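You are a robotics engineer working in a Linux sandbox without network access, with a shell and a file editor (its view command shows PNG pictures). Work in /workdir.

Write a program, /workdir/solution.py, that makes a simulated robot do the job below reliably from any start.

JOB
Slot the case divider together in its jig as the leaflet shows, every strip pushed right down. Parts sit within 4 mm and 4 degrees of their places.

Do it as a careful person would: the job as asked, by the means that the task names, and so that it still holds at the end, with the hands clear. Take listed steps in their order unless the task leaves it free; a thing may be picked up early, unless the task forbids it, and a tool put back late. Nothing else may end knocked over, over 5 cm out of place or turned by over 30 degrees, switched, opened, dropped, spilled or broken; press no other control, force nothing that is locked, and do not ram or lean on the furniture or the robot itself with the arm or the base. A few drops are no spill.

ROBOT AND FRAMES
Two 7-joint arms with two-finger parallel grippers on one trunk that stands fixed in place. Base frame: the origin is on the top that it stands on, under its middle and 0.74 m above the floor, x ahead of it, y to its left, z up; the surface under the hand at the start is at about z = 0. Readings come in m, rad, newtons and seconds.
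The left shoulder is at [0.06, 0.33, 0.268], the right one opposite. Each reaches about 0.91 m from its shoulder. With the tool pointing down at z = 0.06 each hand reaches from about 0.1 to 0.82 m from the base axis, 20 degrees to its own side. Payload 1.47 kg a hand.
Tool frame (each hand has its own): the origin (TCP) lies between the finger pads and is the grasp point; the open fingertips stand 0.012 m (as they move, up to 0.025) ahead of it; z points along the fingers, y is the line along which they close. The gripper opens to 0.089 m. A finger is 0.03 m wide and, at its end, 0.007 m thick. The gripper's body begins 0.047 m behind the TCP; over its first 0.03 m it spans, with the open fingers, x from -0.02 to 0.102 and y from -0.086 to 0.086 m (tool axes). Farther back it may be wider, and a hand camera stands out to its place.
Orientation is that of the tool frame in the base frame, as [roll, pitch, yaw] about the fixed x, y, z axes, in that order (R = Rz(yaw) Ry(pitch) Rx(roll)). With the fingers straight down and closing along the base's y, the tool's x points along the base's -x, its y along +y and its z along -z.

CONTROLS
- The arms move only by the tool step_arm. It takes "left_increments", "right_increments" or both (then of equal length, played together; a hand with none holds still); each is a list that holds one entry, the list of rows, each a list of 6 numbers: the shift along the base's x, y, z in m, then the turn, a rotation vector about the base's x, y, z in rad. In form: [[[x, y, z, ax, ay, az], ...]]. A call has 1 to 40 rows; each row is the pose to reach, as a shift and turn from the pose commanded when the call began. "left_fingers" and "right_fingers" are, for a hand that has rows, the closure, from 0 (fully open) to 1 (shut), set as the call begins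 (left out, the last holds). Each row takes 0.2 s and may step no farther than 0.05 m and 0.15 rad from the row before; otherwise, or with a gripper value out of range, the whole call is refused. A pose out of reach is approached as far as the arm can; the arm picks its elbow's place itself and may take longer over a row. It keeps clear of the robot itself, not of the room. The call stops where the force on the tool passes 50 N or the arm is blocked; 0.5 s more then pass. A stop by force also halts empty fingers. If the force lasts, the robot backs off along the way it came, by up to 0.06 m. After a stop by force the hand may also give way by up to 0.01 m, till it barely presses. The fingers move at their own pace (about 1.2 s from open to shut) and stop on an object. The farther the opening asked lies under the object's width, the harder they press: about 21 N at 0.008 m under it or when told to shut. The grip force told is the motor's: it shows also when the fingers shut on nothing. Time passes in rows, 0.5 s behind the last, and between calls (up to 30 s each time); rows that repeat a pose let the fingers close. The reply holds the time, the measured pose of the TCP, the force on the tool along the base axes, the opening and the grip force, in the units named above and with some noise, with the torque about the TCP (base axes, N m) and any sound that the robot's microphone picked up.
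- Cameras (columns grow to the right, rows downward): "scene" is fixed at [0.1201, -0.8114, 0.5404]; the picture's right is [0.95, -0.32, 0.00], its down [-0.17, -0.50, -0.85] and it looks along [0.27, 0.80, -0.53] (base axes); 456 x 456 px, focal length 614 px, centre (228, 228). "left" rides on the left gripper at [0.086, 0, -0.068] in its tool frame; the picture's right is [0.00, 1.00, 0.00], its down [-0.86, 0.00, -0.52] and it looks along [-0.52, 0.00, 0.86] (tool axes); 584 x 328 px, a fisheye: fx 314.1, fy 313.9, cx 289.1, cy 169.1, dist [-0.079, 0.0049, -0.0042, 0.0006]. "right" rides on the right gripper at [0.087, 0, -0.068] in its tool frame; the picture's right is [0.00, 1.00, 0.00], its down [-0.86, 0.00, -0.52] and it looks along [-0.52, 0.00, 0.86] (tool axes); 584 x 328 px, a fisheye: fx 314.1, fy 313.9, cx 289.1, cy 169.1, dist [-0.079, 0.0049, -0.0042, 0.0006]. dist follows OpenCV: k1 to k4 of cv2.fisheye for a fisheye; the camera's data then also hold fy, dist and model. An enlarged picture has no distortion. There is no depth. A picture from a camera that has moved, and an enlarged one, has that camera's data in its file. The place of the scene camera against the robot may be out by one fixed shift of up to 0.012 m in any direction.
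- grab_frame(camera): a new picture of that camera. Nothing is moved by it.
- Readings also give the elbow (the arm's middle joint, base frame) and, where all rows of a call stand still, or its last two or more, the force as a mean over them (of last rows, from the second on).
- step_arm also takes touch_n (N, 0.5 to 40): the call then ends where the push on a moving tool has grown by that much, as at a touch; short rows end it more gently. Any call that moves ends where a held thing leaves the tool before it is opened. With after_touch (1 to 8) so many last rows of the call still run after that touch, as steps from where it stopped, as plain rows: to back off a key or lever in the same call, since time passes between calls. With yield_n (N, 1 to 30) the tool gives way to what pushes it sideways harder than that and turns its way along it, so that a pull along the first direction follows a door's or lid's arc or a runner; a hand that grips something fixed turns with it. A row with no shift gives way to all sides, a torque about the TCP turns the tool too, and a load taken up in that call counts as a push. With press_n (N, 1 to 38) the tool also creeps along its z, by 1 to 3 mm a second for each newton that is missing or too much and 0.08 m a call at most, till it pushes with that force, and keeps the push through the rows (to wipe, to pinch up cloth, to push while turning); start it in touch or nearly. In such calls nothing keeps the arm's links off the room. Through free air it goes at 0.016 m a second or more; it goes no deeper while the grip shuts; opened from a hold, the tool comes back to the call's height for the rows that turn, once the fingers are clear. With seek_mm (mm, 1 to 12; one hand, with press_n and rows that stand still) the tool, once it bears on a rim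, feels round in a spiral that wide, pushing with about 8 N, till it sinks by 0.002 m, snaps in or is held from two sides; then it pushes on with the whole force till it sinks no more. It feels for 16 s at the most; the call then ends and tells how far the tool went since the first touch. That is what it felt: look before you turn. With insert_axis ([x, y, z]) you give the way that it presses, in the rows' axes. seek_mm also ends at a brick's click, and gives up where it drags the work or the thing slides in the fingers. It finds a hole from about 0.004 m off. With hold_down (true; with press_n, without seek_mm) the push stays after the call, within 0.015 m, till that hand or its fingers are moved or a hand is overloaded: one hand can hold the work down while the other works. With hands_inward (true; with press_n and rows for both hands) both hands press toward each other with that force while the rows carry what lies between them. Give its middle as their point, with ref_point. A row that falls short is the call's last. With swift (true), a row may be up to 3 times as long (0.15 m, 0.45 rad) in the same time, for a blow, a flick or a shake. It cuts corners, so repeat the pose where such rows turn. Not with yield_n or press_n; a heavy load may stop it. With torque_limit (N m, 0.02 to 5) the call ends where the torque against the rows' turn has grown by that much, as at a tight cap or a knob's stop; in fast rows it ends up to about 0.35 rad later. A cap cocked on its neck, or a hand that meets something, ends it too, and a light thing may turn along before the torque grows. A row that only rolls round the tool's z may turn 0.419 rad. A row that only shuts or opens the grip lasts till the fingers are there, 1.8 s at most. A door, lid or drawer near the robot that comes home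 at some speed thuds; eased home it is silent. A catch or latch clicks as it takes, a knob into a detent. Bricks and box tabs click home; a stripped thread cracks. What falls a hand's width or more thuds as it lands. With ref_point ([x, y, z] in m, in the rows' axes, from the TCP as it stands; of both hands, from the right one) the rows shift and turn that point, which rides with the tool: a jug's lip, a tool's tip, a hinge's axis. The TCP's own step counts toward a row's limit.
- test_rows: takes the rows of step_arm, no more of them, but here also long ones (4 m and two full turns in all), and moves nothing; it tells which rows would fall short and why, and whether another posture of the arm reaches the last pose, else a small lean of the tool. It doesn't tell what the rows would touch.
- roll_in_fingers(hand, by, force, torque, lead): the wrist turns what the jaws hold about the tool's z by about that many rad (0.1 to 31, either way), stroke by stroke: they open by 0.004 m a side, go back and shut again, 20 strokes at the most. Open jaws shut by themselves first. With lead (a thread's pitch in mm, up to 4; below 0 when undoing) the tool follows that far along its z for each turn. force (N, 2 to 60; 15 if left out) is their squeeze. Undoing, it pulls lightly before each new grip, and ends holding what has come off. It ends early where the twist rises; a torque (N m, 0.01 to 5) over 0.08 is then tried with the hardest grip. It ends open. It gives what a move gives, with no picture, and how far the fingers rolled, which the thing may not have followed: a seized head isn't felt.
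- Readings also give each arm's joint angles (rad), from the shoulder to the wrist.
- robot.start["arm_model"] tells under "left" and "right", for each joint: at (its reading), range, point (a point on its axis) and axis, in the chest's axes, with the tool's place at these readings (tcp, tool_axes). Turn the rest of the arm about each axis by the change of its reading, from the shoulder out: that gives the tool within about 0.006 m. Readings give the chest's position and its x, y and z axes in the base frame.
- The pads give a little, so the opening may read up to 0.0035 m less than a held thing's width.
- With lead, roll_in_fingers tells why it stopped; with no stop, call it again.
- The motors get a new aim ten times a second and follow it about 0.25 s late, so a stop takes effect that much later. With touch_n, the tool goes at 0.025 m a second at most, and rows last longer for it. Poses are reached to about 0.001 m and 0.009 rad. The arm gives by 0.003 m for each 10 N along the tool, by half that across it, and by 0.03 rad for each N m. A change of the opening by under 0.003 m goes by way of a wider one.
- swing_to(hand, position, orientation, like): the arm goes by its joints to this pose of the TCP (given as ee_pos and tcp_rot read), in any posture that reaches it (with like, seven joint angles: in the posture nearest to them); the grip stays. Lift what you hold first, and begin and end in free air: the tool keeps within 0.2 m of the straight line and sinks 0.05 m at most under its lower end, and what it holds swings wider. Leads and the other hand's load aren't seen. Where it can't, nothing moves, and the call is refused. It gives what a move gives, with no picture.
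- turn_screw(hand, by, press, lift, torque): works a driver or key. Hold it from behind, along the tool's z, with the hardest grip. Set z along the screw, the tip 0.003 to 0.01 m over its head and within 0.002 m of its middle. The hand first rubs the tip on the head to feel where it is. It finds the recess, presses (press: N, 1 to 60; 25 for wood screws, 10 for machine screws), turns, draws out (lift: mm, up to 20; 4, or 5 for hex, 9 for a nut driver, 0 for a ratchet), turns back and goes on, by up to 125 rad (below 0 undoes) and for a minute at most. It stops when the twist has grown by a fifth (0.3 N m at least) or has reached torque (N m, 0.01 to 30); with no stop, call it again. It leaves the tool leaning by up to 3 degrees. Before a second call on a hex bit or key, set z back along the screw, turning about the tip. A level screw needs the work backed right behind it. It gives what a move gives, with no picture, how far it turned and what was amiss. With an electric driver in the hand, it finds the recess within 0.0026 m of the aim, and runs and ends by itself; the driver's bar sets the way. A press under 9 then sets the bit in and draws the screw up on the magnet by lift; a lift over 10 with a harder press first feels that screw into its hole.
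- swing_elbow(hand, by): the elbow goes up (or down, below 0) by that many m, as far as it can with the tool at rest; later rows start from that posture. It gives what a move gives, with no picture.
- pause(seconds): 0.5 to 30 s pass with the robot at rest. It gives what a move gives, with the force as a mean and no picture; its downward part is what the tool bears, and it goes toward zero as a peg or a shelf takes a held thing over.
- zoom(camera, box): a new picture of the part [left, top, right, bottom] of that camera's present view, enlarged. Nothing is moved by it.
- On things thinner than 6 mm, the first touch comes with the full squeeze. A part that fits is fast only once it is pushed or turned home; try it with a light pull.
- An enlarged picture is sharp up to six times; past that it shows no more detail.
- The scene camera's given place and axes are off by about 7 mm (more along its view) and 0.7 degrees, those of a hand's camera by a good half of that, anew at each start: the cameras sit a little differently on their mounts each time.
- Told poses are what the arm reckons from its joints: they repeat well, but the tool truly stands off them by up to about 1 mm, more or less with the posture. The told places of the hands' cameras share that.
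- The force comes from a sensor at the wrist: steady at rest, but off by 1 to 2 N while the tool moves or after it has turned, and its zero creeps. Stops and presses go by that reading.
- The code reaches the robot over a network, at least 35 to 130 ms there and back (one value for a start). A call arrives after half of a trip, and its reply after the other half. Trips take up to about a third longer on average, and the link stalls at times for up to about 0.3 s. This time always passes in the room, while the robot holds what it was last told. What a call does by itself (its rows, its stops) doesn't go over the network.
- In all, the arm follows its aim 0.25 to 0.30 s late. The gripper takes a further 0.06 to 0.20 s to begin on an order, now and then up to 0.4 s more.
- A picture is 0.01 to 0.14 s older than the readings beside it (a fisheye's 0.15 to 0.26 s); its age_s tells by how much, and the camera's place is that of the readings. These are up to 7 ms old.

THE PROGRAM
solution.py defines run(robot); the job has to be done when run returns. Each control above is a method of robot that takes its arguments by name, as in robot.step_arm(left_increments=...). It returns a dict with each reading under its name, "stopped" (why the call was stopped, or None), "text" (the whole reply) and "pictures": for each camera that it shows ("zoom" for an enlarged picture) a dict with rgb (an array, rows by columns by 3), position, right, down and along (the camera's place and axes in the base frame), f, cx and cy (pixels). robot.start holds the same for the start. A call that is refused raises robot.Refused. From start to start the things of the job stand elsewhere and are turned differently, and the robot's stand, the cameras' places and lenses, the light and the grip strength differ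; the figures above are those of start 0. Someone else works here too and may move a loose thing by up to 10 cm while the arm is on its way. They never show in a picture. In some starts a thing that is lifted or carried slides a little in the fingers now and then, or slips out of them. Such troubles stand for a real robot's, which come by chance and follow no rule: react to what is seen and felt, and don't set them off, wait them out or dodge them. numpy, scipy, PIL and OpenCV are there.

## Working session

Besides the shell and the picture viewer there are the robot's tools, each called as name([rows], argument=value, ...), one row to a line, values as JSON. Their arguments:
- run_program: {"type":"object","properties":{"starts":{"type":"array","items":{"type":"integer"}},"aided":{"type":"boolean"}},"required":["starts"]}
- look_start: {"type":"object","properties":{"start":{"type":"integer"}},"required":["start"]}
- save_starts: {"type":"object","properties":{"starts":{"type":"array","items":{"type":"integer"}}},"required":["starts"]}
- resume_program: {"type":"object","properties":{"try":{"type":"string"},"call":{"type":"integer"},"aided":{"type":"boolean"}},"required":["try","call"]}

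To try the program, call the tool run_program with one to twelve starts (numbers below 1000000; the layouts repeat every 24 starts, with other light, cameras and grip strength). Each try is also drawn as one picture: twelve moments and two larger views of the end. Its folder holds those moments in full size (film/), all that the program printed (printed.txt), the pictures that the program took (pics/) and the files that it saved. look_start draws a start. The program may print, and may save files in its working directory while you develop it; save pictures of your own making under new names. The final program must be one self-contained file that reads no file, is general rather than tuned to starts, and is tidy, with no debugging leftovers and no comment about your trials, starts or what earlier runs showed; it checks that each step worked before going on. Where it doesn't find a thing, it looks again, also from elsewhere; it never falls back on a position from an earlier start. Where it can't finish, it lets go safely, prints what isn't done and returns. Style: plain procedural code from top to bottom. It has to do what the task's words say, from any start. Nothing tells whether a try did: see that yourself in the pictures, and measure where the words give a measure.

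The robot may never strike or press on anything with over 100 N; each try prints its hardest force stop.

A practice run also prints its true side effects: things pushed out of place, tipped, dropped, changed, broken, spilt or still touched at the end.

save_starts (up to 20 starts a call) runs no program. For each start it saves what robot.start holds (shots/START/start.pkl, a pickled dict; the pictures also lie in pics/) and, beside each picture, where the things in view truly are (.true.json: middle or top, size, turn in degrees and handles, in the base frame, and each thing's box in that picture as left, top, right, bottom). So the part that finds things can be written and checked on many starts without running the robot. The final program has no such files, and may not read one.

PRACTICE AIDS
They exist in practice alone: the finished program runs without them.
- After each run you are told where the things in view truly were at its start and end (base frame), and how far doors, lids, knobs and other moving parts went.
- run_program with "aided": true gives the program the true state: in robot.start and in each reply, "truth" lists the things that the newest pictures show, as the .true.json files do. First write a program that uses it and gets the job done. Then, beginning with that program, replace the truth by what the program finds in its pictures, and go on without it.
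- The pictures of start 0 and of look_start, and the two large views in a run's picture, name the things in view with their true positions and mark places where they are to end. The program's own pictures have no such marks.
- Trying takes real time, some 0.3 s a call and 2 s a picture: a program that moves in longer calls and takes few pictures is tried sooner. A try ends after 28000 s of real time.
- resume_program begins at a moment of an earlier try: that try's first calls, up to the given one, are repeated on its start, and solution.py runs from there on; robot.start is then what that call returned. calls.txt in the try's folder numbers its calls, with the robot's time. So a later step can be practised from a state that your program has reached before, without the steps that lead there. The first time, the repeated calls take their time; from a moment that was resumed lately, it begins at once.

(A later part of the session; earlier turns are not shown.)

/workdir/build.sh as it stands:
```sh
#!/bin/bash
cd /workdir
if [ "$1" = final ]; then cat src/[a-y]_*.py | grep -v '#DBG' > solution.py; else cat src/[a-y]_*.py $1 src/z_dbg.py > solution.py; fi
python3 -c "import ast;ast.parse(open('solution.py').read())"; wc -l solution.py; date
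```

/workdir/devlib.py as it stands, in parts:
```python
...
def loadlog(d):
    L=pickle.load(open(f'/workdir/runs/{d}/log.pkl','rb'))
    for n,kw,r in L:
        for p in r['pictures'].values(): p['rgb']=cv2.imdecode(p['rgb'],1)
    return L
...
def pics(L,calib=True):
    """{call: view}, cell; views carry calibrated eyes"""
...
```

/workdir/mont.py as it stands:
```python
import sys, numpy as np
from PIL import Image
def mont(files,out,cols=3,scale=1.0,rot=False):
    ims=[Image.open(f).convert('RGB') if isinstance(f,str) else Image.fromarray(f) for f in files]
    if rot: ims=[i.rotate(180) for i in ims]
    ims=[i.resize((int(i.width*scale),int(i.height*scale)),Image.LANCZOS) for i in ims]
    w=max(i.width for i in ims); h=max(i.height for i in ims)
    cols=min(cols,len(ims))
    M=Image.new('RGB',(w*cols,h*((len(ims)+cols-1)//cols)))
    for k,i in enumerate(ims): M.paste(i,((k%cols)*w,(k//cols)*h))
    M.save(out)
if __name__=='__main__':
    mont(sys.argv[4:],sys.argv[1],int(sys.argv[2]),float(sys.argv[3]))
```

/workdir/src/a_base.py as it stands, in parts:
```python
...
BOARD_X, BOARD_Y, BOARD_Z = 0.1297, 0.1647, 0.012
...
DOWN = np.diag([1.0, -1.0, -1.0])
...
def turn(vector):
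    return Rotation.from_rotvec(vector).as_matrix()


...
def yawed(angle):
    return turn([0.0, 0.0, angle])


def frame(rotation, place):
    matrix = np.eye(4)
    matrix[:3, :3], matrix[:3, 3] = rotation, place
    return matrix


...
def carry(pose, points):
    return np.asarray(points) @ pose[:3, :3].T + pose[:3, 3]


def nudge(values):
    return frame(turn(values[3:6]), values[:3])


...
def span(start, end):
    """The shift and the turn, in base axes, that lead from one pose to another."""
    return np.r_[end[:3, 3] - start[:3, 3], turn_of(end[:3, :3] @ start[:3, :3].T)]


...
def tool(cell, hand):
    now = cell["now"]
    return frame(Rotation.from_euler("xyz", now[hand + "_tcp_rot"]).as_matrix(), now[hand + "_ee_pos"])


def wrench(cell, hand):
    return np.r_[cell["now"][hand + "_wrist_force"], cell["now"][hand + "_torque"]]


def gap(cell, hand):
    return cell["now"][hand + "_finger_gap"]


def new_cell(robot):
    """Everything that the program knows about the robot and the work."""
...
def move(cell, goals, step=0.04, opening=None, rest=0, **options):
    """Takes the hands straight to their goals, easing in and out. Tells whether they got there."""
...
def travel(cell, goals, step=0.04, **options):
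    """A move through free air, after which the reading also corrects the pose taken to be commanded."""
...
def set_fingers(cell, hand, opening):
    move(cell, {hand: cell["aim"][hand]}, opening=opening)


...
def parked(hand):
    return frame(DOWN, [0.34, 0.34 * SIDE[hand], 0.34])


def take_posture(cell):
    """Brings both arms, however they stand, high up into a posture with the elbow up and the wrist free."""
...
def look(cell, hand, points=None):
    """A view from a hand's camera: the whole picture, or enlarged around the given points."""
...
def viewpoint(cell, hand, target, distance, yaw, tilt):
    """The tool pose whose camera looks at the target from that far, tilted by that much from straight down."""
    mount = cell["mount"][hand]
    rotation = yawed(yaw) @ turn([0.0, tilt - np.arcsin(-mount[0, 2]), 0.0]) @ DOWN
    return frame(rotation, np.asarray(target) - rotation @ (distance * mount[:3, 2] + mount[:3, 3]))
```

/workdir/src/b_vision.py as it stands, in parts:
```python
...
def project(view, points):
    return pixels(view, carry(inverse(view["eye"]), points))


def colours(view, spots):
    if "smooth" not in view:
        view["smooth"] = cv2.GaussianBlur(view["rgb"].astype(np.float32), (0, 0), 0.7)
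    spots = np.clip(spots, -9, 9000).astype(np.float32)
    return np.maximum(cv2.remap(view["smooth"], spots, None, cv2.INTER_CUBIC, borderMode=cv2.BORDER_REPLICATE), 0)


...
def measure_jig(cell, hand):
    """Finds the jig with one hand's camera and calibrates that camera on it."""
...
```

```bash
cd /workdir && grep -v '  \. step\|  \. swin' runs/008_start9/log.txt | cut -c1-200 | grep -v 'pattern 0.9' | head -90; grep 'stopped' runs/008_start9/log.txt | cut -c1-200
```

```text
[11] right JIG [ 0.3596 -0.0499] -0.002328406802039995 [-0.0011  0.0018  0.0012] 0.7550675675675675
[20] left JIG [ 0.3605 -0.051 ] -0.003455877734834284 [-0.0056  0.0067 -0.0002] 0.713963963963964
[22] SURVEY [(array([0.3281, 0.2438]), -24.9), (array([0.3467, 0.2847]), -24.8)]
[24] END 0.87 0.20000482 -0.0006000000000000001
[27] TAKE 0.8181818181818182 [-0.0003 -0.0005  0.      0.      0.      0.0031]
[27]    truth [0.327, 0.244, 0.052] -25.0 0 [0.012, 0.092] mine-truth mm [ 0.5 -0.2  0. ]
[32] SLID? 0.0004
[32]    truth [0.421, -0.05, 0.162] -90.0 0 [0.122, 0.202] mine-truth mm [ 0.4 -0.8 -0.1]
[37] HOME [-0.3   2.9   9.   -0.12  0.21  0.01] -0.0003003198250519923 [0. 0.]
[42] PROUD 0.636 [0.002  0.0014]
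[42]    truth [0.42, -0.051, 0.052] -90.0 0 [0.012, 0.092] mine-truth mm [ 0.5 -0.2  0. ]
[44] END 0.9 0.19290143 -0.0004
[47] TAKE 0.7636363636363637 [-0.0002 -0.0004  0.      0.      0.      0.0001]
[47]    truth [0.346, 0.285, 0.052] -25.0 0 [0.012, 0.092] mine-truth mm [ 0.2 -0.3  0. ]
[53] SLID? 0.0004
[53]    truth [0.36, -0.051, 0.162] -90.0 1 [0.12, 0.204] mine-truth mm [ 0.5 -0.1  0. ]
[58] HOME [0.2  2.5  9.6  0.05 0.22 0.01] -9.976488302637643e-05 [0. 0.]
[63] PROUD 0.6093333333333333 [0.0018 0.0011]
[63]    truth [0.36, -0.051, 0.052] -90.0 0 [0.012, 0.092] mine-truth mm [0.5 0.  0. ]
[65] SURVEY [(array([0.3385, 0.1884]), -25.1)]
[67] END 0.71 0.011625316 -0.0082
[70] SURVEY [(array([0.3304, 0.1925]), -25.1)]
[72] END 0.79 -0.0024910346 -0.0064
[75] SURVEY []
[77] SURVEY []
[79] SURVEY [(array([0.3322, 0.1913]), -25.1)]
[81] END 0.81 0.14107913 -0.004
[84] TAKE 0.8909090909090909 [-0.0002 -0.0004  0.      0.      0.      0.0001]
[84]    truth [0.308, 0.203, 0.052] -25.0 0 [0.012, 0.092] mine-truth mm [ 20.6 -10.    0. ]
[88]    pattern 0.85 0
[88] SLID? 0.0
[88]    truth [0.3, -0.029, 0.162] -90.0 0 [0.122, 0.203] mine-truth mm [  0.4 -22.2   0.2]
[96] REMEASURE 0.7027655 0.6955307262569832 [-0.0185  0.     -0.0028 -0.     -0.0922  0.    ]
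[96]    truth [0.309, 0.049, 0.194] -1.0 5 [0.141, 0.248] mine-truth mm [-0.3  0.3  0.4]
[100]    pattern 0.547 -1
[100] SLID? inf
[100]    truth [0.3, -0.051, 0.162] -90.0 0 [0.122, 0.202] mine-truth mm [ 0.6 -0.1  0.3]
[104] REMEASURE 0.7509477 0.6983240223463687 [-0.0004  0.      0.0004 -0.     -0.0012 -0.    ]
[104]    truth [0.33, 0.049, 0.192] 0.0 0 [0.151, 0.232] mine-truth mm [ 0.   0.1 -0.5]
[108]    pattern 0.821 0
[108] SLID? 0.0
[108]    truth [0.3, -0.051, 0.162] -90.0 0 [0.122, 0.202] mine-truth mm [ 0.5  0.1 -0.3]
[113] HOME [-2.4   2.9   8.    0.21  0.05  0.04] -0.00041657930320031233 [0. 0.]
[118] PROUD 0.6493333333333333 [-0.001 -0.   ]
[118]    truth [0.3, -0.051, 0.052] -90.0 0 [0.012, 0.092] mine-truth mm [0.5 0.2 0. ]
[121] SURVEY [(array([ 0.3741, -0.3657]), -6.0), (array([ 0.3788, -0.3208]), -6.0), (array([ 0.3835, -0.2758]), -6.0), (array([ 0.3695, -0.4106]), -6.0)]
[123] END 0.98 0.54749244 0.0134
[126] TAKE 0.8666666666666667 [0.     0.0002 0.     0.     0.     0.    ]
[126]    truth [0.384, -0.276, 0.052] -6.0 0 [0.012, 0.092] mine-truth mm [12.9 -1.2 -0. ]
[131] SLID? 0.0
[131]    truth [0.347, 0.04, 0.162] 0.0 0 [0.122, 0.202] mine-truth mm [13.3  0.1 -0.1]
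[138] REMEASURE 0.61762434 0.684931506849315 [-0.0126 -0.     -0.001   0.      0.0003  0.    ]
[138]    truth [0.316, -0.15, 0.192] 0.0 0 [0.152, 0.232] mine-truth mm [0.7 0.2 0.8]
[142]    pattern 0.108 -7
[142]    pattern 0.115 -10
[142]    pattern 0.762 1
[142] SLID? inf
[142]    truth [0.359, 0.041, 0.161] 0.0 0 [0.121, 0.201] mine-truth mm [ 1.  -0.7  1.2]
[146] REMEASURE 0.6066778 0.6883561643835616 [ 0.0007 -0.     -0.0009  0.     -0.0037  0.    ]
[146]    truth [0.329, -0.15, 0.191] 0.0 0 [0.151, 0.231] mine-truth mm [ 1.4 -0.5  1.5]
[150]    pattern 0.875 0
[150]    pattern 0.143 0
[150]    pattern 0.139 -10
[150] SLID? inf
[150]    truth [0.358, 0.04, 0.161] 0.0 0 [0.12, 0.201] mine-truth mm [2.1 0.1 1.4]
[154] REMEASURE 0.590112 0.684931506849315 [-0.0007 -0.      0.0009  0.      0.0012  0.    ]
[154]    truth [0.328, -0.15, 0.19] 0.0 0 [0.15, 0.231] mine-truth mm [ 1.1 -0.1  1.4]
[158]    pattern 0.086 10
[158]    pattern 0.039 -10
[158]    pattern 0.139 -10
[158] SLID? inf
[158]    truth [0.359, 0.04, 0.161] 0.0 0 [0.121, 0.201] mine-truth mm [1.4 0.3 0.9]
[162] REMEASURE 0.6020277 0.6917808219178082 [-0.0001 -0.     -0.0002  0.     -0.0003  0.    ]
[162]    truth [0.328, -0.15, 0.191] 0.0 0 [0.151, 0.231] mine-truth mm [ 1.3 -0.3  1.3]
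[166]    pattern 0.86 0
[166]    pattern 0.146 -1
[166]    pattern 0.136 -10
[166] SLID? inf
[166]    truth [0.359, 0.041, 0.161] 0.0 0 [0.121, 0.201] mine-truth mm [ 1.  -0.8  1. ]
[166] Not done: a short strip does not go into its place
[92]   . step l 156.7 [0.3006, -0.0503, 0.0912] F [-0.6, 0.8, 2.6] T [0.03, 0.02, 0.02] gap 0.0027 stopped in row 4 (left hand): the force on the tool changed by as much as was asked; the commanded po
[134]   . step r 237.3 [0.3897, 0.0406, 0.1192] F [0.1, -0.3, 1.1] T [-0.01, 0.0, 0.0] gap 0.0027 stopped in row 9 (right hand): the force on the tool changed by as much as was asked; the commanded po
```

```bash
cd /workdir && cat > t1.py <<'E'
from devlib import *
L=loadlog('008_start9'); P,cell=pics(L)
mont([P[k]['rgb'] for k in (22,65,67,96,121,138)],'t1.png',3,0.8)
print(L[0][2]['arm_model'])
print(L[0][2].keys())
print([ (k,v) for k,v in L[30][2].items() if k not in('truth',)])
print(L[22][2]['truth'])
E
python3 t1.py
```

```text
{'left': {'at': [1.49487, -0.36739, -0.90757, 2.0656, -0.29653, 1.31633, -2.44486], 'range': [[-3.05433, 3.05433], [-2.02458, 2.05949], [-3.05433, 3.05433], [-0.05236, 3.15905], [-3.05433, 3.05433], [-1.65806, 3.10669], [-3.05433, 3.05433]], 'point': [[0.06, 0.33, 0.0], [0.06, 0.33, 0.0], [0.052, 0.4349, 0.2735], [0.0956, 0.408, 0.2851], [0.3786, 0.2007, 0.2717], [0.3786, 0.2007, 0.2717], [0.4372, 0.1517, 0.175]], 'axis': [[0.0, 0.0, -1.0], [0.9971, 0.0759, 0.0], [0.0273, -0.3581, -0.9333], [0.558, 0.7801, -0.2831], [-0.7428, 0.6216, 0.2486], [0.6417, 0.7669, 0.0], [-0.0024, 0.002, 1.0]], 'slides': [False, False, False, False, False, False, False], 'tcp': [0.4375, 0.1514, 0.0252], 'tool_axes': [[-1.0, 0.0, -0.0024], [0.0, 1.0, -0.002], [0.0024, -0.002, -1.0]]}, 'right': {'at': [-1.58458, 0.78871, 1.92108,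 2.01481, -0.73217, 1.48789, -2.60211], 'range': [[-3.05433, 3.05433], [-2.02458, 2.05949], [-3.05433, 3.05433], [-0.05236, 3.15905], [-3.05433, 3.05433], [-1.65806, 3.10669], [-3.05433, 3.05433]], 'point': [[0.06, -0.33, 0.0], [0.06, -0.33, 0.0], [0.0571, -0.5379, 0.2065], [0.1066, -0.5258, 0.2193], [0.4303, -0.3927, 0.2484], [0.4303, -0.3927, 0.2484], [0.4955, -0.3537, 0.1514]], 'axis': [[0.0, 0.0, 1.0], [0.9999, -0.0138, 0.0], [-0.0098, -0.7094, 0.7047], [-0.334, 0.6666, 0.6664], [0.8554, 0.5114, -0.0828], [-0.5131, 0.8583, 0.0003], [-0.0001, 0.0002, -1.0]], 'slides': [False, False, False, False, False, False, False], 'tcp': [0.4955, -0.3537, 0.0016], 'tool_axes': [[-1.0, 0.0007, 0.0001], [0.0007, 1.0, 0.0002], [-0.0001, 0.0002, -1.0]]}}
dict_keys(['stopped', 'text', 'clock', 'left_ee_pos', 'left_tcp_rot', 'left_wrist_force', 'left_torque', 'left_finger_gap', 'left_grip_force', 'left_joint angles', 'left_elbow', 'right_ee_pos', 'right_tcp_rot', 'right_wrist_force', 'right_torque', 'right_finger_gap', 'right_grip_force', 'right_joint angles', 'right_elbow', 'chest position', 'chest axes', 'truth', 'pictures', 'arm_model'])
[('stopped', None), ('text', "clock: 58.3\nleft_ee_pos: [0.3203, -0.0514, 0.1905]\nleft_tcp_rot: [3.141, 0.004, -1.574]\nleft_wrist_force: [-0.9, -0.8, -1.3]\nleft_torque: [0.11, -0.15, 0.01]\nleft_finger_gap: 0.0027\nleft_grip_force: 24.8\nleft_joint angles: [-0.028, 0.03, 1.007, 2.135, -0.033, 0.995, -0.576]\nleft_elbow: [0.098, 0.287, 0.56]\nright_ee_pos: [0.3401, -0.3403, 0.3401]\nright_tcp_rot: [3.14, 0.0, -0.002]\nright_wrist_force: [1.4, 1.2, -0.1]\nright_torque: [-0.22, 0.13, -0.03]\nright_finger_gap: 0.0887\nright_grip_force: 0.0\nright_joint angles: [-0.443, -0.71, 0.271, 2.3, 0.175, 1.532, -0.241]\nright_elbow: [-0.0721, -0.2521, 0.523]\nleft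 joints allow a turn about the tool's z of: [3.142, -3.491]\nchest position: [-0.0, 0.0001, 0.2681]\nchest axes: [[1.0, 0.0, 0.0], [0.0, 1.0, 0.0], [0.0, 0.0, 1.0]]"), ('clock', 58.3), ('left_ee_pos', [0.3203, -0.0514, 0.1905]), ('left_tcp_rot', [3.141, 0.004, -1.574]), ('left_wrist_force', [-0.9, -0.8, -1.3]), ('left_torque', [0.11, -0.15, 0.01]), ('left_finger_gap', 0.0027), ('left_grip_force', 24.8), ('left_joint angles', [-0.028, 0.03, 1.007, 2.135, -0.033, 0.995, -0.576]), ('left_elbow', [0.098, 0.287, 0.56]), ('right_ee_pos', [0.3401, -0.3403, 0.3401]), ('right_tcp_rot', [3.14, 0.0, -0.002]), ('right_wrist_force', [1.4, 1.2, -0.1]), ('right_torque', [-0.22, 0.13, -0.03]), ('right_finger_gap', 0.0887), ('right_grip_force', 0.0), ('right_joint angles', [-0.443, -0.71, 0.271, 2.3, 0.175, 1.532, -0.241]), ('right_elbow', [-0.0721, -0.2521, 0.523]), ("left joints allow a turn about the tool's z of", [3.142, -3.491]), ('chest position', [-0.0, 0.0001, 0.2681]), ('chest axes', [[1.0, 0.0, 0.0], [0.0, 1.0, 0.0], [0.0, 0.0, 1.0]]), ('pictures', {})]
[{'name': 'long divider strip', 'centre': [0.346, 0.285, 0.052], 'size': [0.3, 0.003, 0.08], 'yaw': -25.0, 'tilt': 0, 'foot_top_z': [0.012, 0.092]}, {'name': 'long divider strip', 'centre': [0.327, 0.244, 0.052], 'size': [0.3, 0.003, 0.08], 'yaw': -25.0, 'tilt': 0, 'foot_top_z': [0.012, 0.092]}, {'name': 'long divider strip', 'centre': [0.308, 0.203, 0.052], 'size': [0.3, 0.003, 0.08], 'yaw': -25.0, 'tilt': 0, 'foot_top_z': [0.012, 0.092]}, {'name': 'short divider strip', 'centre': [0.384, -0.276, 0.052], 'size': [0.24, 0.003, 0.08], 'yaw': -6.0, 'tilt': 0, 'foot_top_z': [0.012, 0.092]}, {'name': 'short divider strip', 'centre': [0.379, -0.321, 0.052], 'size': [0.24, 0.003, 0.08], 'yaw': -6.0, 'tilt': 0, 'foot_top_z': [0.012, 0.092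]}, {'name': 'short divider strip', 'centre': [0.375, -0.366, 0.052], 'size': [0.24, 0.003, 0.08], 'yaw': -6.0, 'tilt': 0, 'foot_top_z': [0.012, 0.092]}, {'name': 'short divider strip', 'centre': [0.37, -0.411, 0.052], 'size': [0.24, 0.003, 0.08], 'yaw': -6.0, 'tilt': 0, 'foot_top_z': [0.012, 0.092]}, {'name': 'long strip stand', 'centre': [0.327, 0.244, 0.018], 'size': [0.134, 0.16, 0.036], 'yaw': -115.0, 'tilt': 0, 'foot_top_z': [0.0, 0.036]}, {'name': 'short strip stand', 'centre': [0.377, -0.343, 0.018], 'size': [0.179, 0.22, 0.036], 'yaw': -96.0, 'tilt': 0, 'foot_top_z': [0.0, 0.036]}, {'name': 'leaflet', 'centre': [0.634, -0.048, 0.133], 'size': [0.42, 0.193, 0.265], 'yaw': -92.0, 'tilt': 0, 'foot_top_z': [0.0, 0.265]}]
```

View /workdir/t1.png

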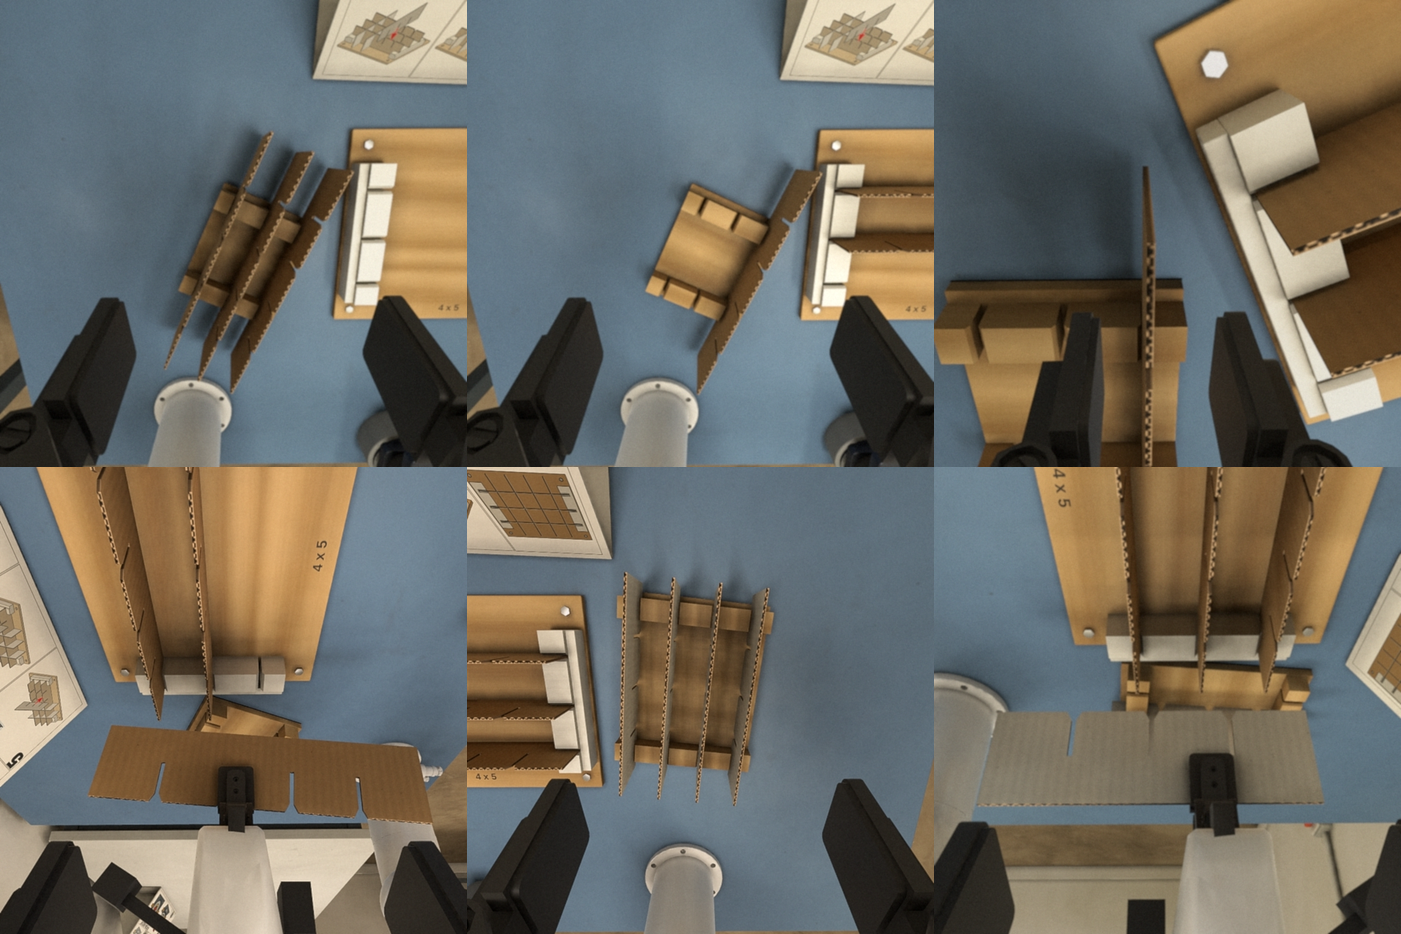

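```bash
cd /workdir && cp -r src old/src_v1 && cat > e2.py <<'E'

def rows_for(cell, goals):
    spans = {h: span(cell["aim"][h], g) for h, g in goals.items()}
    return {h + "_increments": [np.outer(np.linspace(0.1, 1, 10), s).tolist()] for h, s in spans.items()}

def run(robot):
    cell = new_cell(robot)
    take_posture(cell)
    measure_jig(cell, "right")
    travel(cell, {"right": parked("right")})
    measure_jig(cell, "left")
    J = cell["jig"]["left"]
    # fingertip reach
    for op in (0.089, 0.084, 0.08, 0.07, 0.05, 0.03, 0.015, 0.0):
        travel(cell, {"left": J @ frame(DOWN, [0, 0, 0.05])}, opening=op, rest=4)
        move(cell, {"left": J @ frame(DOWN, [0, 0, 0.02])}, 0.002, touch_n=2)
        move(cell, {"left": cell["aim"]["left"]}, rest=2)
        print('TIP', op, gap(cell, "left"), tool(cell, "left")[2, 3] - BOARD_Z, wrench(cell, "left"))
    g = frame(yawed(-np.pi / 2) @ DOWN, [0.36, 0.1, 0.22])
    travel(cell, {"left": g})
    mid = np.array([0.36, 0.1, 0.28])
    travel(cell, {"right": viewpoint(cell, "right", mid, 0.3, -np.pi / 2, 1.57)}, rest=2)
    for op in (0.089, 0.08, 0.03, 0.015, 0.0):
        set_fingers(cell, "left", op)
        look(cell, "right", mid + np.array([[0.13, 0, 0.13], [-0.13, 0, -0.13]]))
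    travel(cell, {"left": frame(DOWN, g[:3, 3])}, rest=2)
    look(cell, "right", mid + np.array([[0.15, 0, 0.15], [-0.15, 0, -0.15]]))
    look(cell, "right")
    travel(cell, {"right": parked("right")})
    travel(cell, {"left": frame(yawed(-np.pi / 2) @ DOWN, [0.30, -0.05, 0.13])})
    for yaw in (-2.2, -2.6, 2.8):
        goal = viewpoint(cell, "right", [0.3, -0.05, 0.1], 0.3, yaw, 0.8)
        r = robot.test_rows(**rows_for(cell, {"right": goal}))
        print('TEST', yaw, goal[:3, 3], {k: v for k, v in r.items() if k not in ('truth',)})
    r = robot.test_rows(**rows_for(cell, {"right": frame(DOWN, [0.6, 0.5, 0.02])}))
    print('TEST far', {k: v for k, v in r.items() if k not in ('truth',)})
    goal = viewpoint(cell, "right", [0.3, -0.05, 0.1], 0.3, -2.3, 0.8)
    travel(cell, {"right": goal}, rest=1)
    print(cell["now"]["right_joint angles"])
    look(cell, "right"); robot.grab_frame(camera="scene")
    travel(cell, {"right": parked("right"), "left": parked("left")})
    # handover
    c = np.array([0.36, 0.0, 0.24])
    P = frame(turn([-np.pi / 4, 0, 0]) @ DOWN, c) @ nudge([0, 0, -0.014, 0, 0, 0])
    travel(cell, {"left": P}, opening=0.08)
    for off in (0.09, 0.06, 0.045, -0.06):
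        R = frame(turn([np.pi / 4, 0, 0]) @ DOWN, c) @ nudge([off, 0, -0.028, 0, 0, 0])
        travel(cell, {"right": R @ nudge([0, 0, -0.08, 0, 0, 0])}, opening=0.025)
        move(cell, {"right": R}, 0.01, touch_n=3)
        print('HAND', off, span(R, tool(cell, "right")), cell["now"]["left_joint angles"], cell["now"]["right_joint angles"])
        robot.grab_frame(camera="scene"); look(cell, "right")
        travel(cell, {"right": R @ nudge([0, 0, -0.08, 0, 0, 0])})
    print('DONE')
E
./build.sh e2.py
```

```text
936 solution.py
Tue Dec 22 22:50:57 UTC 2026
```

run_program(starts=[0], aided=true)

```text
start 0: the program ran to its end; ended at 151 s after 90 calls; force stops 0; side effects: none; picture: runs/009_start0/film.png
truly, at the start (base frame, m): long divider strip middle [0.422, 0.282, 0.052], turned 8.0 degrees; long divider strip middle [0.428, 0.238, 0.052], turned 8.0 degrees; long divider strip middle [0.434, 0.193, 0.052], turned 8.0 degrees; short divider strip middle [0.355, -0.266, 0.052], turned 2.0 degrees; short divider strip middle [0.357, -0.311, 0.052], turned 2.0 degrees; short divider strip middle [0.358, -0.356, 0.052], turned 2.0 degrees; short divider strip middle [0.36, -0.401, 0.052], turned 2.0 degrees; long strip stand middle [0.428, 0.238, 0.018], turned -82.0 degrees; leaflet middle [0.66, -0.066, 0.133], turned -93.0 degrees; short strip stand middle [0.357, -0.333, 0.018], turned -88.0 degrees
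truly, at the end (base frame, m): long divider strip middle [0.422, 0.282, 0.052], turned 8.0 degrees; long divider strip middle [0.428, 0.238, 0.052], turned 8.0 degrees; long divider strip middle [0.434, 0.193, 0.052], turned 8.0 degrees; short divider strip middle [0.355, -0.266, 0.052], turned 2.0 degrees; short divider strip middle [0.357, -0.311, 0.052], turned 2.0 degrees; short divider strip middle [0.358, -0.356, 0.052], turned 2.0 degrees; short divider strip middle [0.36, -0.401, 0.052], turned 2.0 degrees; long strip stand middle [0.428, 0.238, 0.018], turned -82.0 degrees; leaflet middle [0.66, -0.066, 0.133], turned -93.0 degrees; short strip stand middle [0.357, -0.333, 0.018], turned -88.0 degrees
DONE
```

```bash
cd /workdir && grep 'TIP\|TEST\|HAND\|reach\|REFUS\|^\[[0-9]*\] \[' runs/009_start0/log.txt | cut -c1-700; tail -28 runs/009_start0/log.txt | cut -c1-220; cat > t1.py <<'E'
from devlib import *
L=loadlog('009_start0'); P,cell=pics(L)
K=list(P)[8:]
print(K)
mont([P[k]['rgb'] for k in K],'t1.png',5,0.6)
E
python3 t1.py
```

```text
[23] TIP 0.089 0.0887 0.0126 [0.3  0.1  0.4  0.   0.05 0.  ]
[26] TIP 0.084 0.0841 0.014599999999999998 [ 0.1   0.3   0.6  -0.03 -0.03  0.02]
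[29] TIP 0.08 0.08 0.0159 [-0.1   0.3   0.6  -0.01 -0.05 -0.01]
[32] TIP 0.07 0.0705 0.0191 [ 0.    0.3   0.5   0.   -0.01  0.  ]
[35] TIP 0.05 0.0505 0.023000000000000003 [ 0.1   0.2   0.5  -0.04  0.    0.  ]
[38] TIP 0.03 0.0304 0.0253 [0.3  0.   0.2  0.   0.04 0.  ]
[41] TIP 0.015 0.0151 0.0255 [0.   0.2  0.5  0.   0.01 0.01]
[44] TIP 0.0 0.0 0.0246 [-0.1   0.3   0.4  -0.03  0.    0.  ]
[62] TEST -2.2 [ 0.228  -0.1448  0.271 ] {'stopped': None, 'text': 'every row is in reach', 'every row is in reach': '', 'pictures': {}}
[63] TEST -2.6 [ 0.1968 -0.1092  0.271 ] {'stopped': None, 'text': 'every row is in reach', 'every row is in reach': '', 'pictures': {}}
[64] TEST 2.8 [ 0.1887 -0.0078  0.271 ] {'stopped': None, 'text': 'right hand would fall short: row 5, 6, 7, 8, 9, 10 (row 5: the arm would meet the other arm; short by 0.033 m and 0.244 rad; no clear posture reaches the last pose from here; it does with the tool turned by [0.471, -0.175, 0.14] rad about the base axes)', 'right hand would fall short': 'row 5, 6, 7, 8, 9, 10 (row 5: the arm would meet the other arm; short by 0.033 m and 0.244 rad; no clear posture reaches the last pose from here; it does with the tool turned by [0.471, -0.175, 0.14] rad about the base axes)', 'pictures': {}}
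[65] TEST far {'stopped': None, 'text': 'right hand would fall short: row 7, 8, 9, 10 (row 7: the arm would meet the other arm; short by 0.08 m and 0.0 rad; no clear posture reaches the last pose from here)', 'right hand would fall short': 'row 7, 8, 9, 10 (row 7: the arm would meet the other arm; short by 0.08 m and 0.0 rad; no clear posture reaches the last pose from here)', 'pictures': {}}
[66] [-0.695, -1.744, 0.571, 2.634, 0.962, 2.049, 2.065]
[72] HAND 0.09 [ 0.0002 -0.0002 -0.0005 -0.0038  0.002   0.002 ] [-1.429, 0.768, 2.075, 2.618, -0.094, 0.431, 0.689] [-0.108, -0.133, 0.515, 2.255, 1.035, 0.941, -0.209]
[77] HAND 0.06 [-0.0006 -0.0001 -0.0007 -0.0038  0.002   0.002 ] [-1.429, 0.768, 2.075, 2.618, -0.094, 0.431, 0.689] [-0.147, -0.246, 0.564, 2.346, 1.1, 0.972, -0.225]
[82] HAND 0.045 [ 0.      0.0004  0.     -0.0018  0.      0.    ] [-1.429, 0.768, 2.075, 2.618, -0.094, 0.431, 0.689] [-0.119, -0.3, 0.55, 2.388, 1.124, 0.977, -0.223]
[87] HAND -0.06 [-0.0005  0.0006 -0.0002  0.0032  0.003   0.002 ] [-1.429, 0.768, 2.075, 2.618, -0.094, 0.431, 0.689] [-0.052, -0.731, 0.578, 2.663, 1.281, 1.129, -0.157]
[60]   . step r 109.1 [0.3394, -0.3396, 0.3402] F [0.5, 0.0, 0.1] T [0.02, 0.07, -0.01] gap 0.0887
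[61]   . step l 112.9 [0.3, -0.0498, 0.1299] F [0.0, 0.4, 0.0] T [-0.03, 0.04, -0.01] gap 0.0
[62] TEST -2.2 [ 0.228  -0.1448  0.271 ] {'stopped': None, 'text': 'every row is in reach', 'every row is in reach': '', 'pictures': {}}
[63] TEST -2.6 [ 0.1968 -0.1092  0.271 ] {'stopped': None, 'text': 'every row is in reach', 'every row is in reach': '', 'pictures': {}}
[64] TEST 2.8 [ 0.1887 -0.0078  0.271 ] {'stopped': None, 'text': 'right hand would fall short: row 5, 6, 7, 8, 9, 10 (row 5: the arm would meet the other arm; short by 0.033 m and 0.244 rad; no clear posture reaches the
[65] TEST far {'stopped': None, 'text': 'right hand would fall short: row 7, 8, 9, 10 (row 7: the arm would meet the other arm; short by 0.08 m and 0.0 rad; no clear posture reaches the last pose from here)', 'right hand
[66]   . step r 118.3 [0.2183, -0.1372, 0.2706] F [0.2, -0.3, 0.2] T [0.06, 0.02, 0.01] gap 0.0887
[66] [-0.695, -1.744, 0.571, 2.634, 0.962, 2.049, 2.065]
[69]   . step l 123.4 [0.34, 0.3402, 0.3404] F [-0.2, 0.0, -0.1] T [0.01, -0.03, 0.0] gap 0.0
[69]   . step r 123.4 [0.3404, -0.34, 0.3404] F [0.4, 0.0, -0.1] T [0.03, 0.02, 0.0] gap 0.0887
[70]   . step l 126.2 [0.3601, 0.0093, 0.2501] F [0.1, -0.1, 0.3] T [0.05, 0.02, 0.0] gap 0.0795
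[71]   . step r 128.8 [0.4494, -0.076, 0.3165] F [0.0, -0.1, 0.2] T [0.08, -0.01, 0.0] gap 0.0252
[72]   . step r 132.5 [0.4502, -0.02, 0.2593] F [0.1, 0.1, -0.3] T [0.03, 0.01, 0.01] gap 0.0252
[72] HAND 0.09 [ 0.0002 -0.0002 -0.0005 -0.0038  0.002   0.002 ] [-1.429, 0.768, 2.075, 2.618, -0.094, 0.431, 0.689] [-0.108, -0.133, 0.515, 2.255, 1.035, 0.941, -0.209]
[75]   . step r 133.7 [0.45, -0.0767, 0.3168] F [0.2, 0.3, -0.3] T [0.0, 0.03, 0.03] gap 0.0252
[76]   . step r 134.4 [0.421, -0.0764, 0.316] F [0.0, 0.1, -0.1] T [-0.01, 0.01, 0.01] gap 0.0252
[77]   . step r 138.2 [0.4194, -0.0199, 0.2591] F [-0.4, 0.2, -0.3] T [0.02, -0.04, -0.03] gap 0.0252
[77] HAND 0.06 [-0.0006 -0.0001 -0.0007 -0.0038  0.002   0.002 ] [-1.429, 0.768, 2.075, 2.618, -0.094, 0.431, 0.689] [-0.147, -0.246, 0.564, 2.346, 1.1, 0.972, -0.225]
[80]   . step r 139.3 [0.4198, -0.0764, 0.316] F [-0.3, -0.4, -0.4] T [0.07, -0.03, -0.03] gap 0.0252
[81]   . step r 140.1 [0.4047, -0.0766, 0.3158] F [0.2, -0.1, -0.4] T [0.05, 0.03, 0.04] gap 0.0252
[82]   . step r 143.9 [0.405, -0.0194, 0.2598] F [-0.4, -0.1, 0.0] T [0.01, -0.04, -0.04] gap 0.0252
[82] HAND 0.045 [ 0.      0.0004  0.     -0.0018  0.      0.    ] [-1.429, 0.768, 2.075, 2.618, -0.094, 0.431, 0.689] [-0.119, -0.3, 0.55, 2.388, 1.124, 0.977, -0.223]
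[85]   . step r 145.0 [0.405, -0.0765, 0.3163] F [-0.3, 0.0, 0.1] T [-0.02, -0.03, -0.03] gap 0.0252
[86]   . step r 146.5 [0.2999, -0.0769, 0.3163] F [-0.3, -0.1, 0.0] T [0.0, -0.03, -0.02] gap 0.0252
[87]   . step r 150.3 [0.2995, -0.0192, 0.2596] F [0.1, 0.0, 0.0] T [0.0, 0.01, 0.01] gap 0.0252
[87] HAND -0.06 [-0.0005  0.0006 -0.0002  0.0032  0.003   0.002 ] [-1.429, 0.768, 2.075, 2.618, -0.094, 0.431, 0.689] [-0.052, -0.731, 0.578, 2.663, 1.281, 1.129, -0.157]
[90]   . step r 151.4 [0.2996, -0.0765, 0.3165] F [0.1, 0.0, 0.2] T [-0.02, 0.02, 0.01] gap 0.0252
[90] DONE
[48, 50, 52, 54, 56, 58, 59, 67, 68, 73, 74, 78, 79, 83, 84, 88, 89]
```

View /workdir/t1.png

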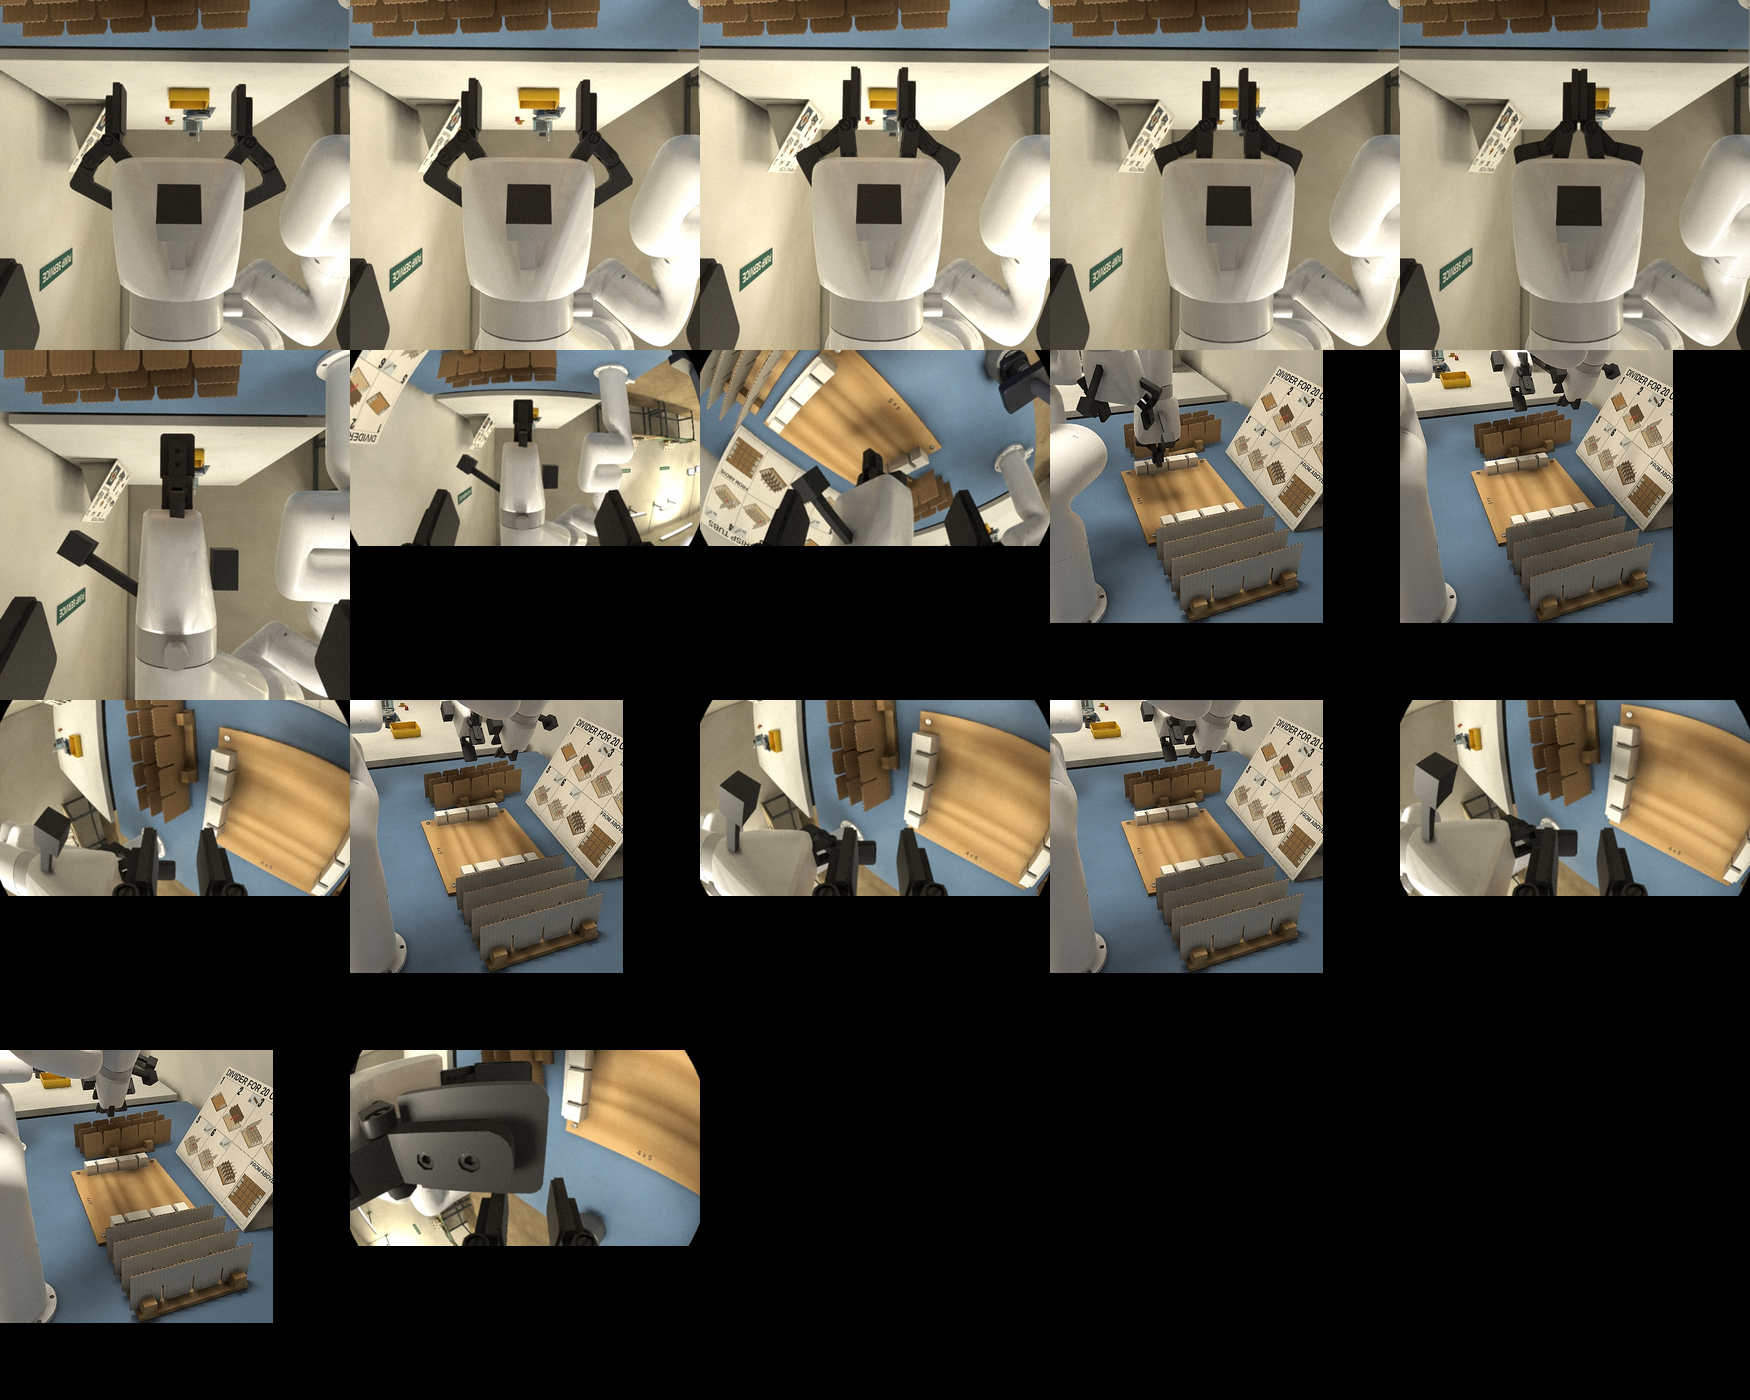

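```bash
cd /workdir && cat > t1.py <<'E'
from devlib import *
L=loadlog('009_start0'); P,cell=pics(L)
out=[]
for k,ax in ((48,1),(52,1),(56,1),(58,0)):
    v=P[k]; T=v['hands'][0][0]
    s=0.0004
    us=np.arange(-0.1,0.12,s); zs=np.arange(-0.21,0.04,s)
    U,Z=np.meshgrid(us,zs); pts=np.zeros(U.shape+(3,)); pts[...,ax]=U; pts[...,2]=Z
    im=np.clip(255*(colours(v,project(v,carry(T,pts)))/255)**0.6,0,255).astype(np.uint8).copy()
    for u in np.arange(-0.1,0.12,0.01):
        x=int(round((u+0.1)/s))
        for z in np.arange(-0.21,0.04,0.01):
            y=int(round((z+0.21)/s)); big=abs(round(u*100))%5==0 and abs(round(z*100))%5==0
            cv2.circle(im,(x,y),3 if big else 1,(255,0,0) if big else (0,255,0),-1)
    out.append(im)
mont(out,'t1.png',2,1.0)
E
python3 t1.py
```

```text
(no output)
```

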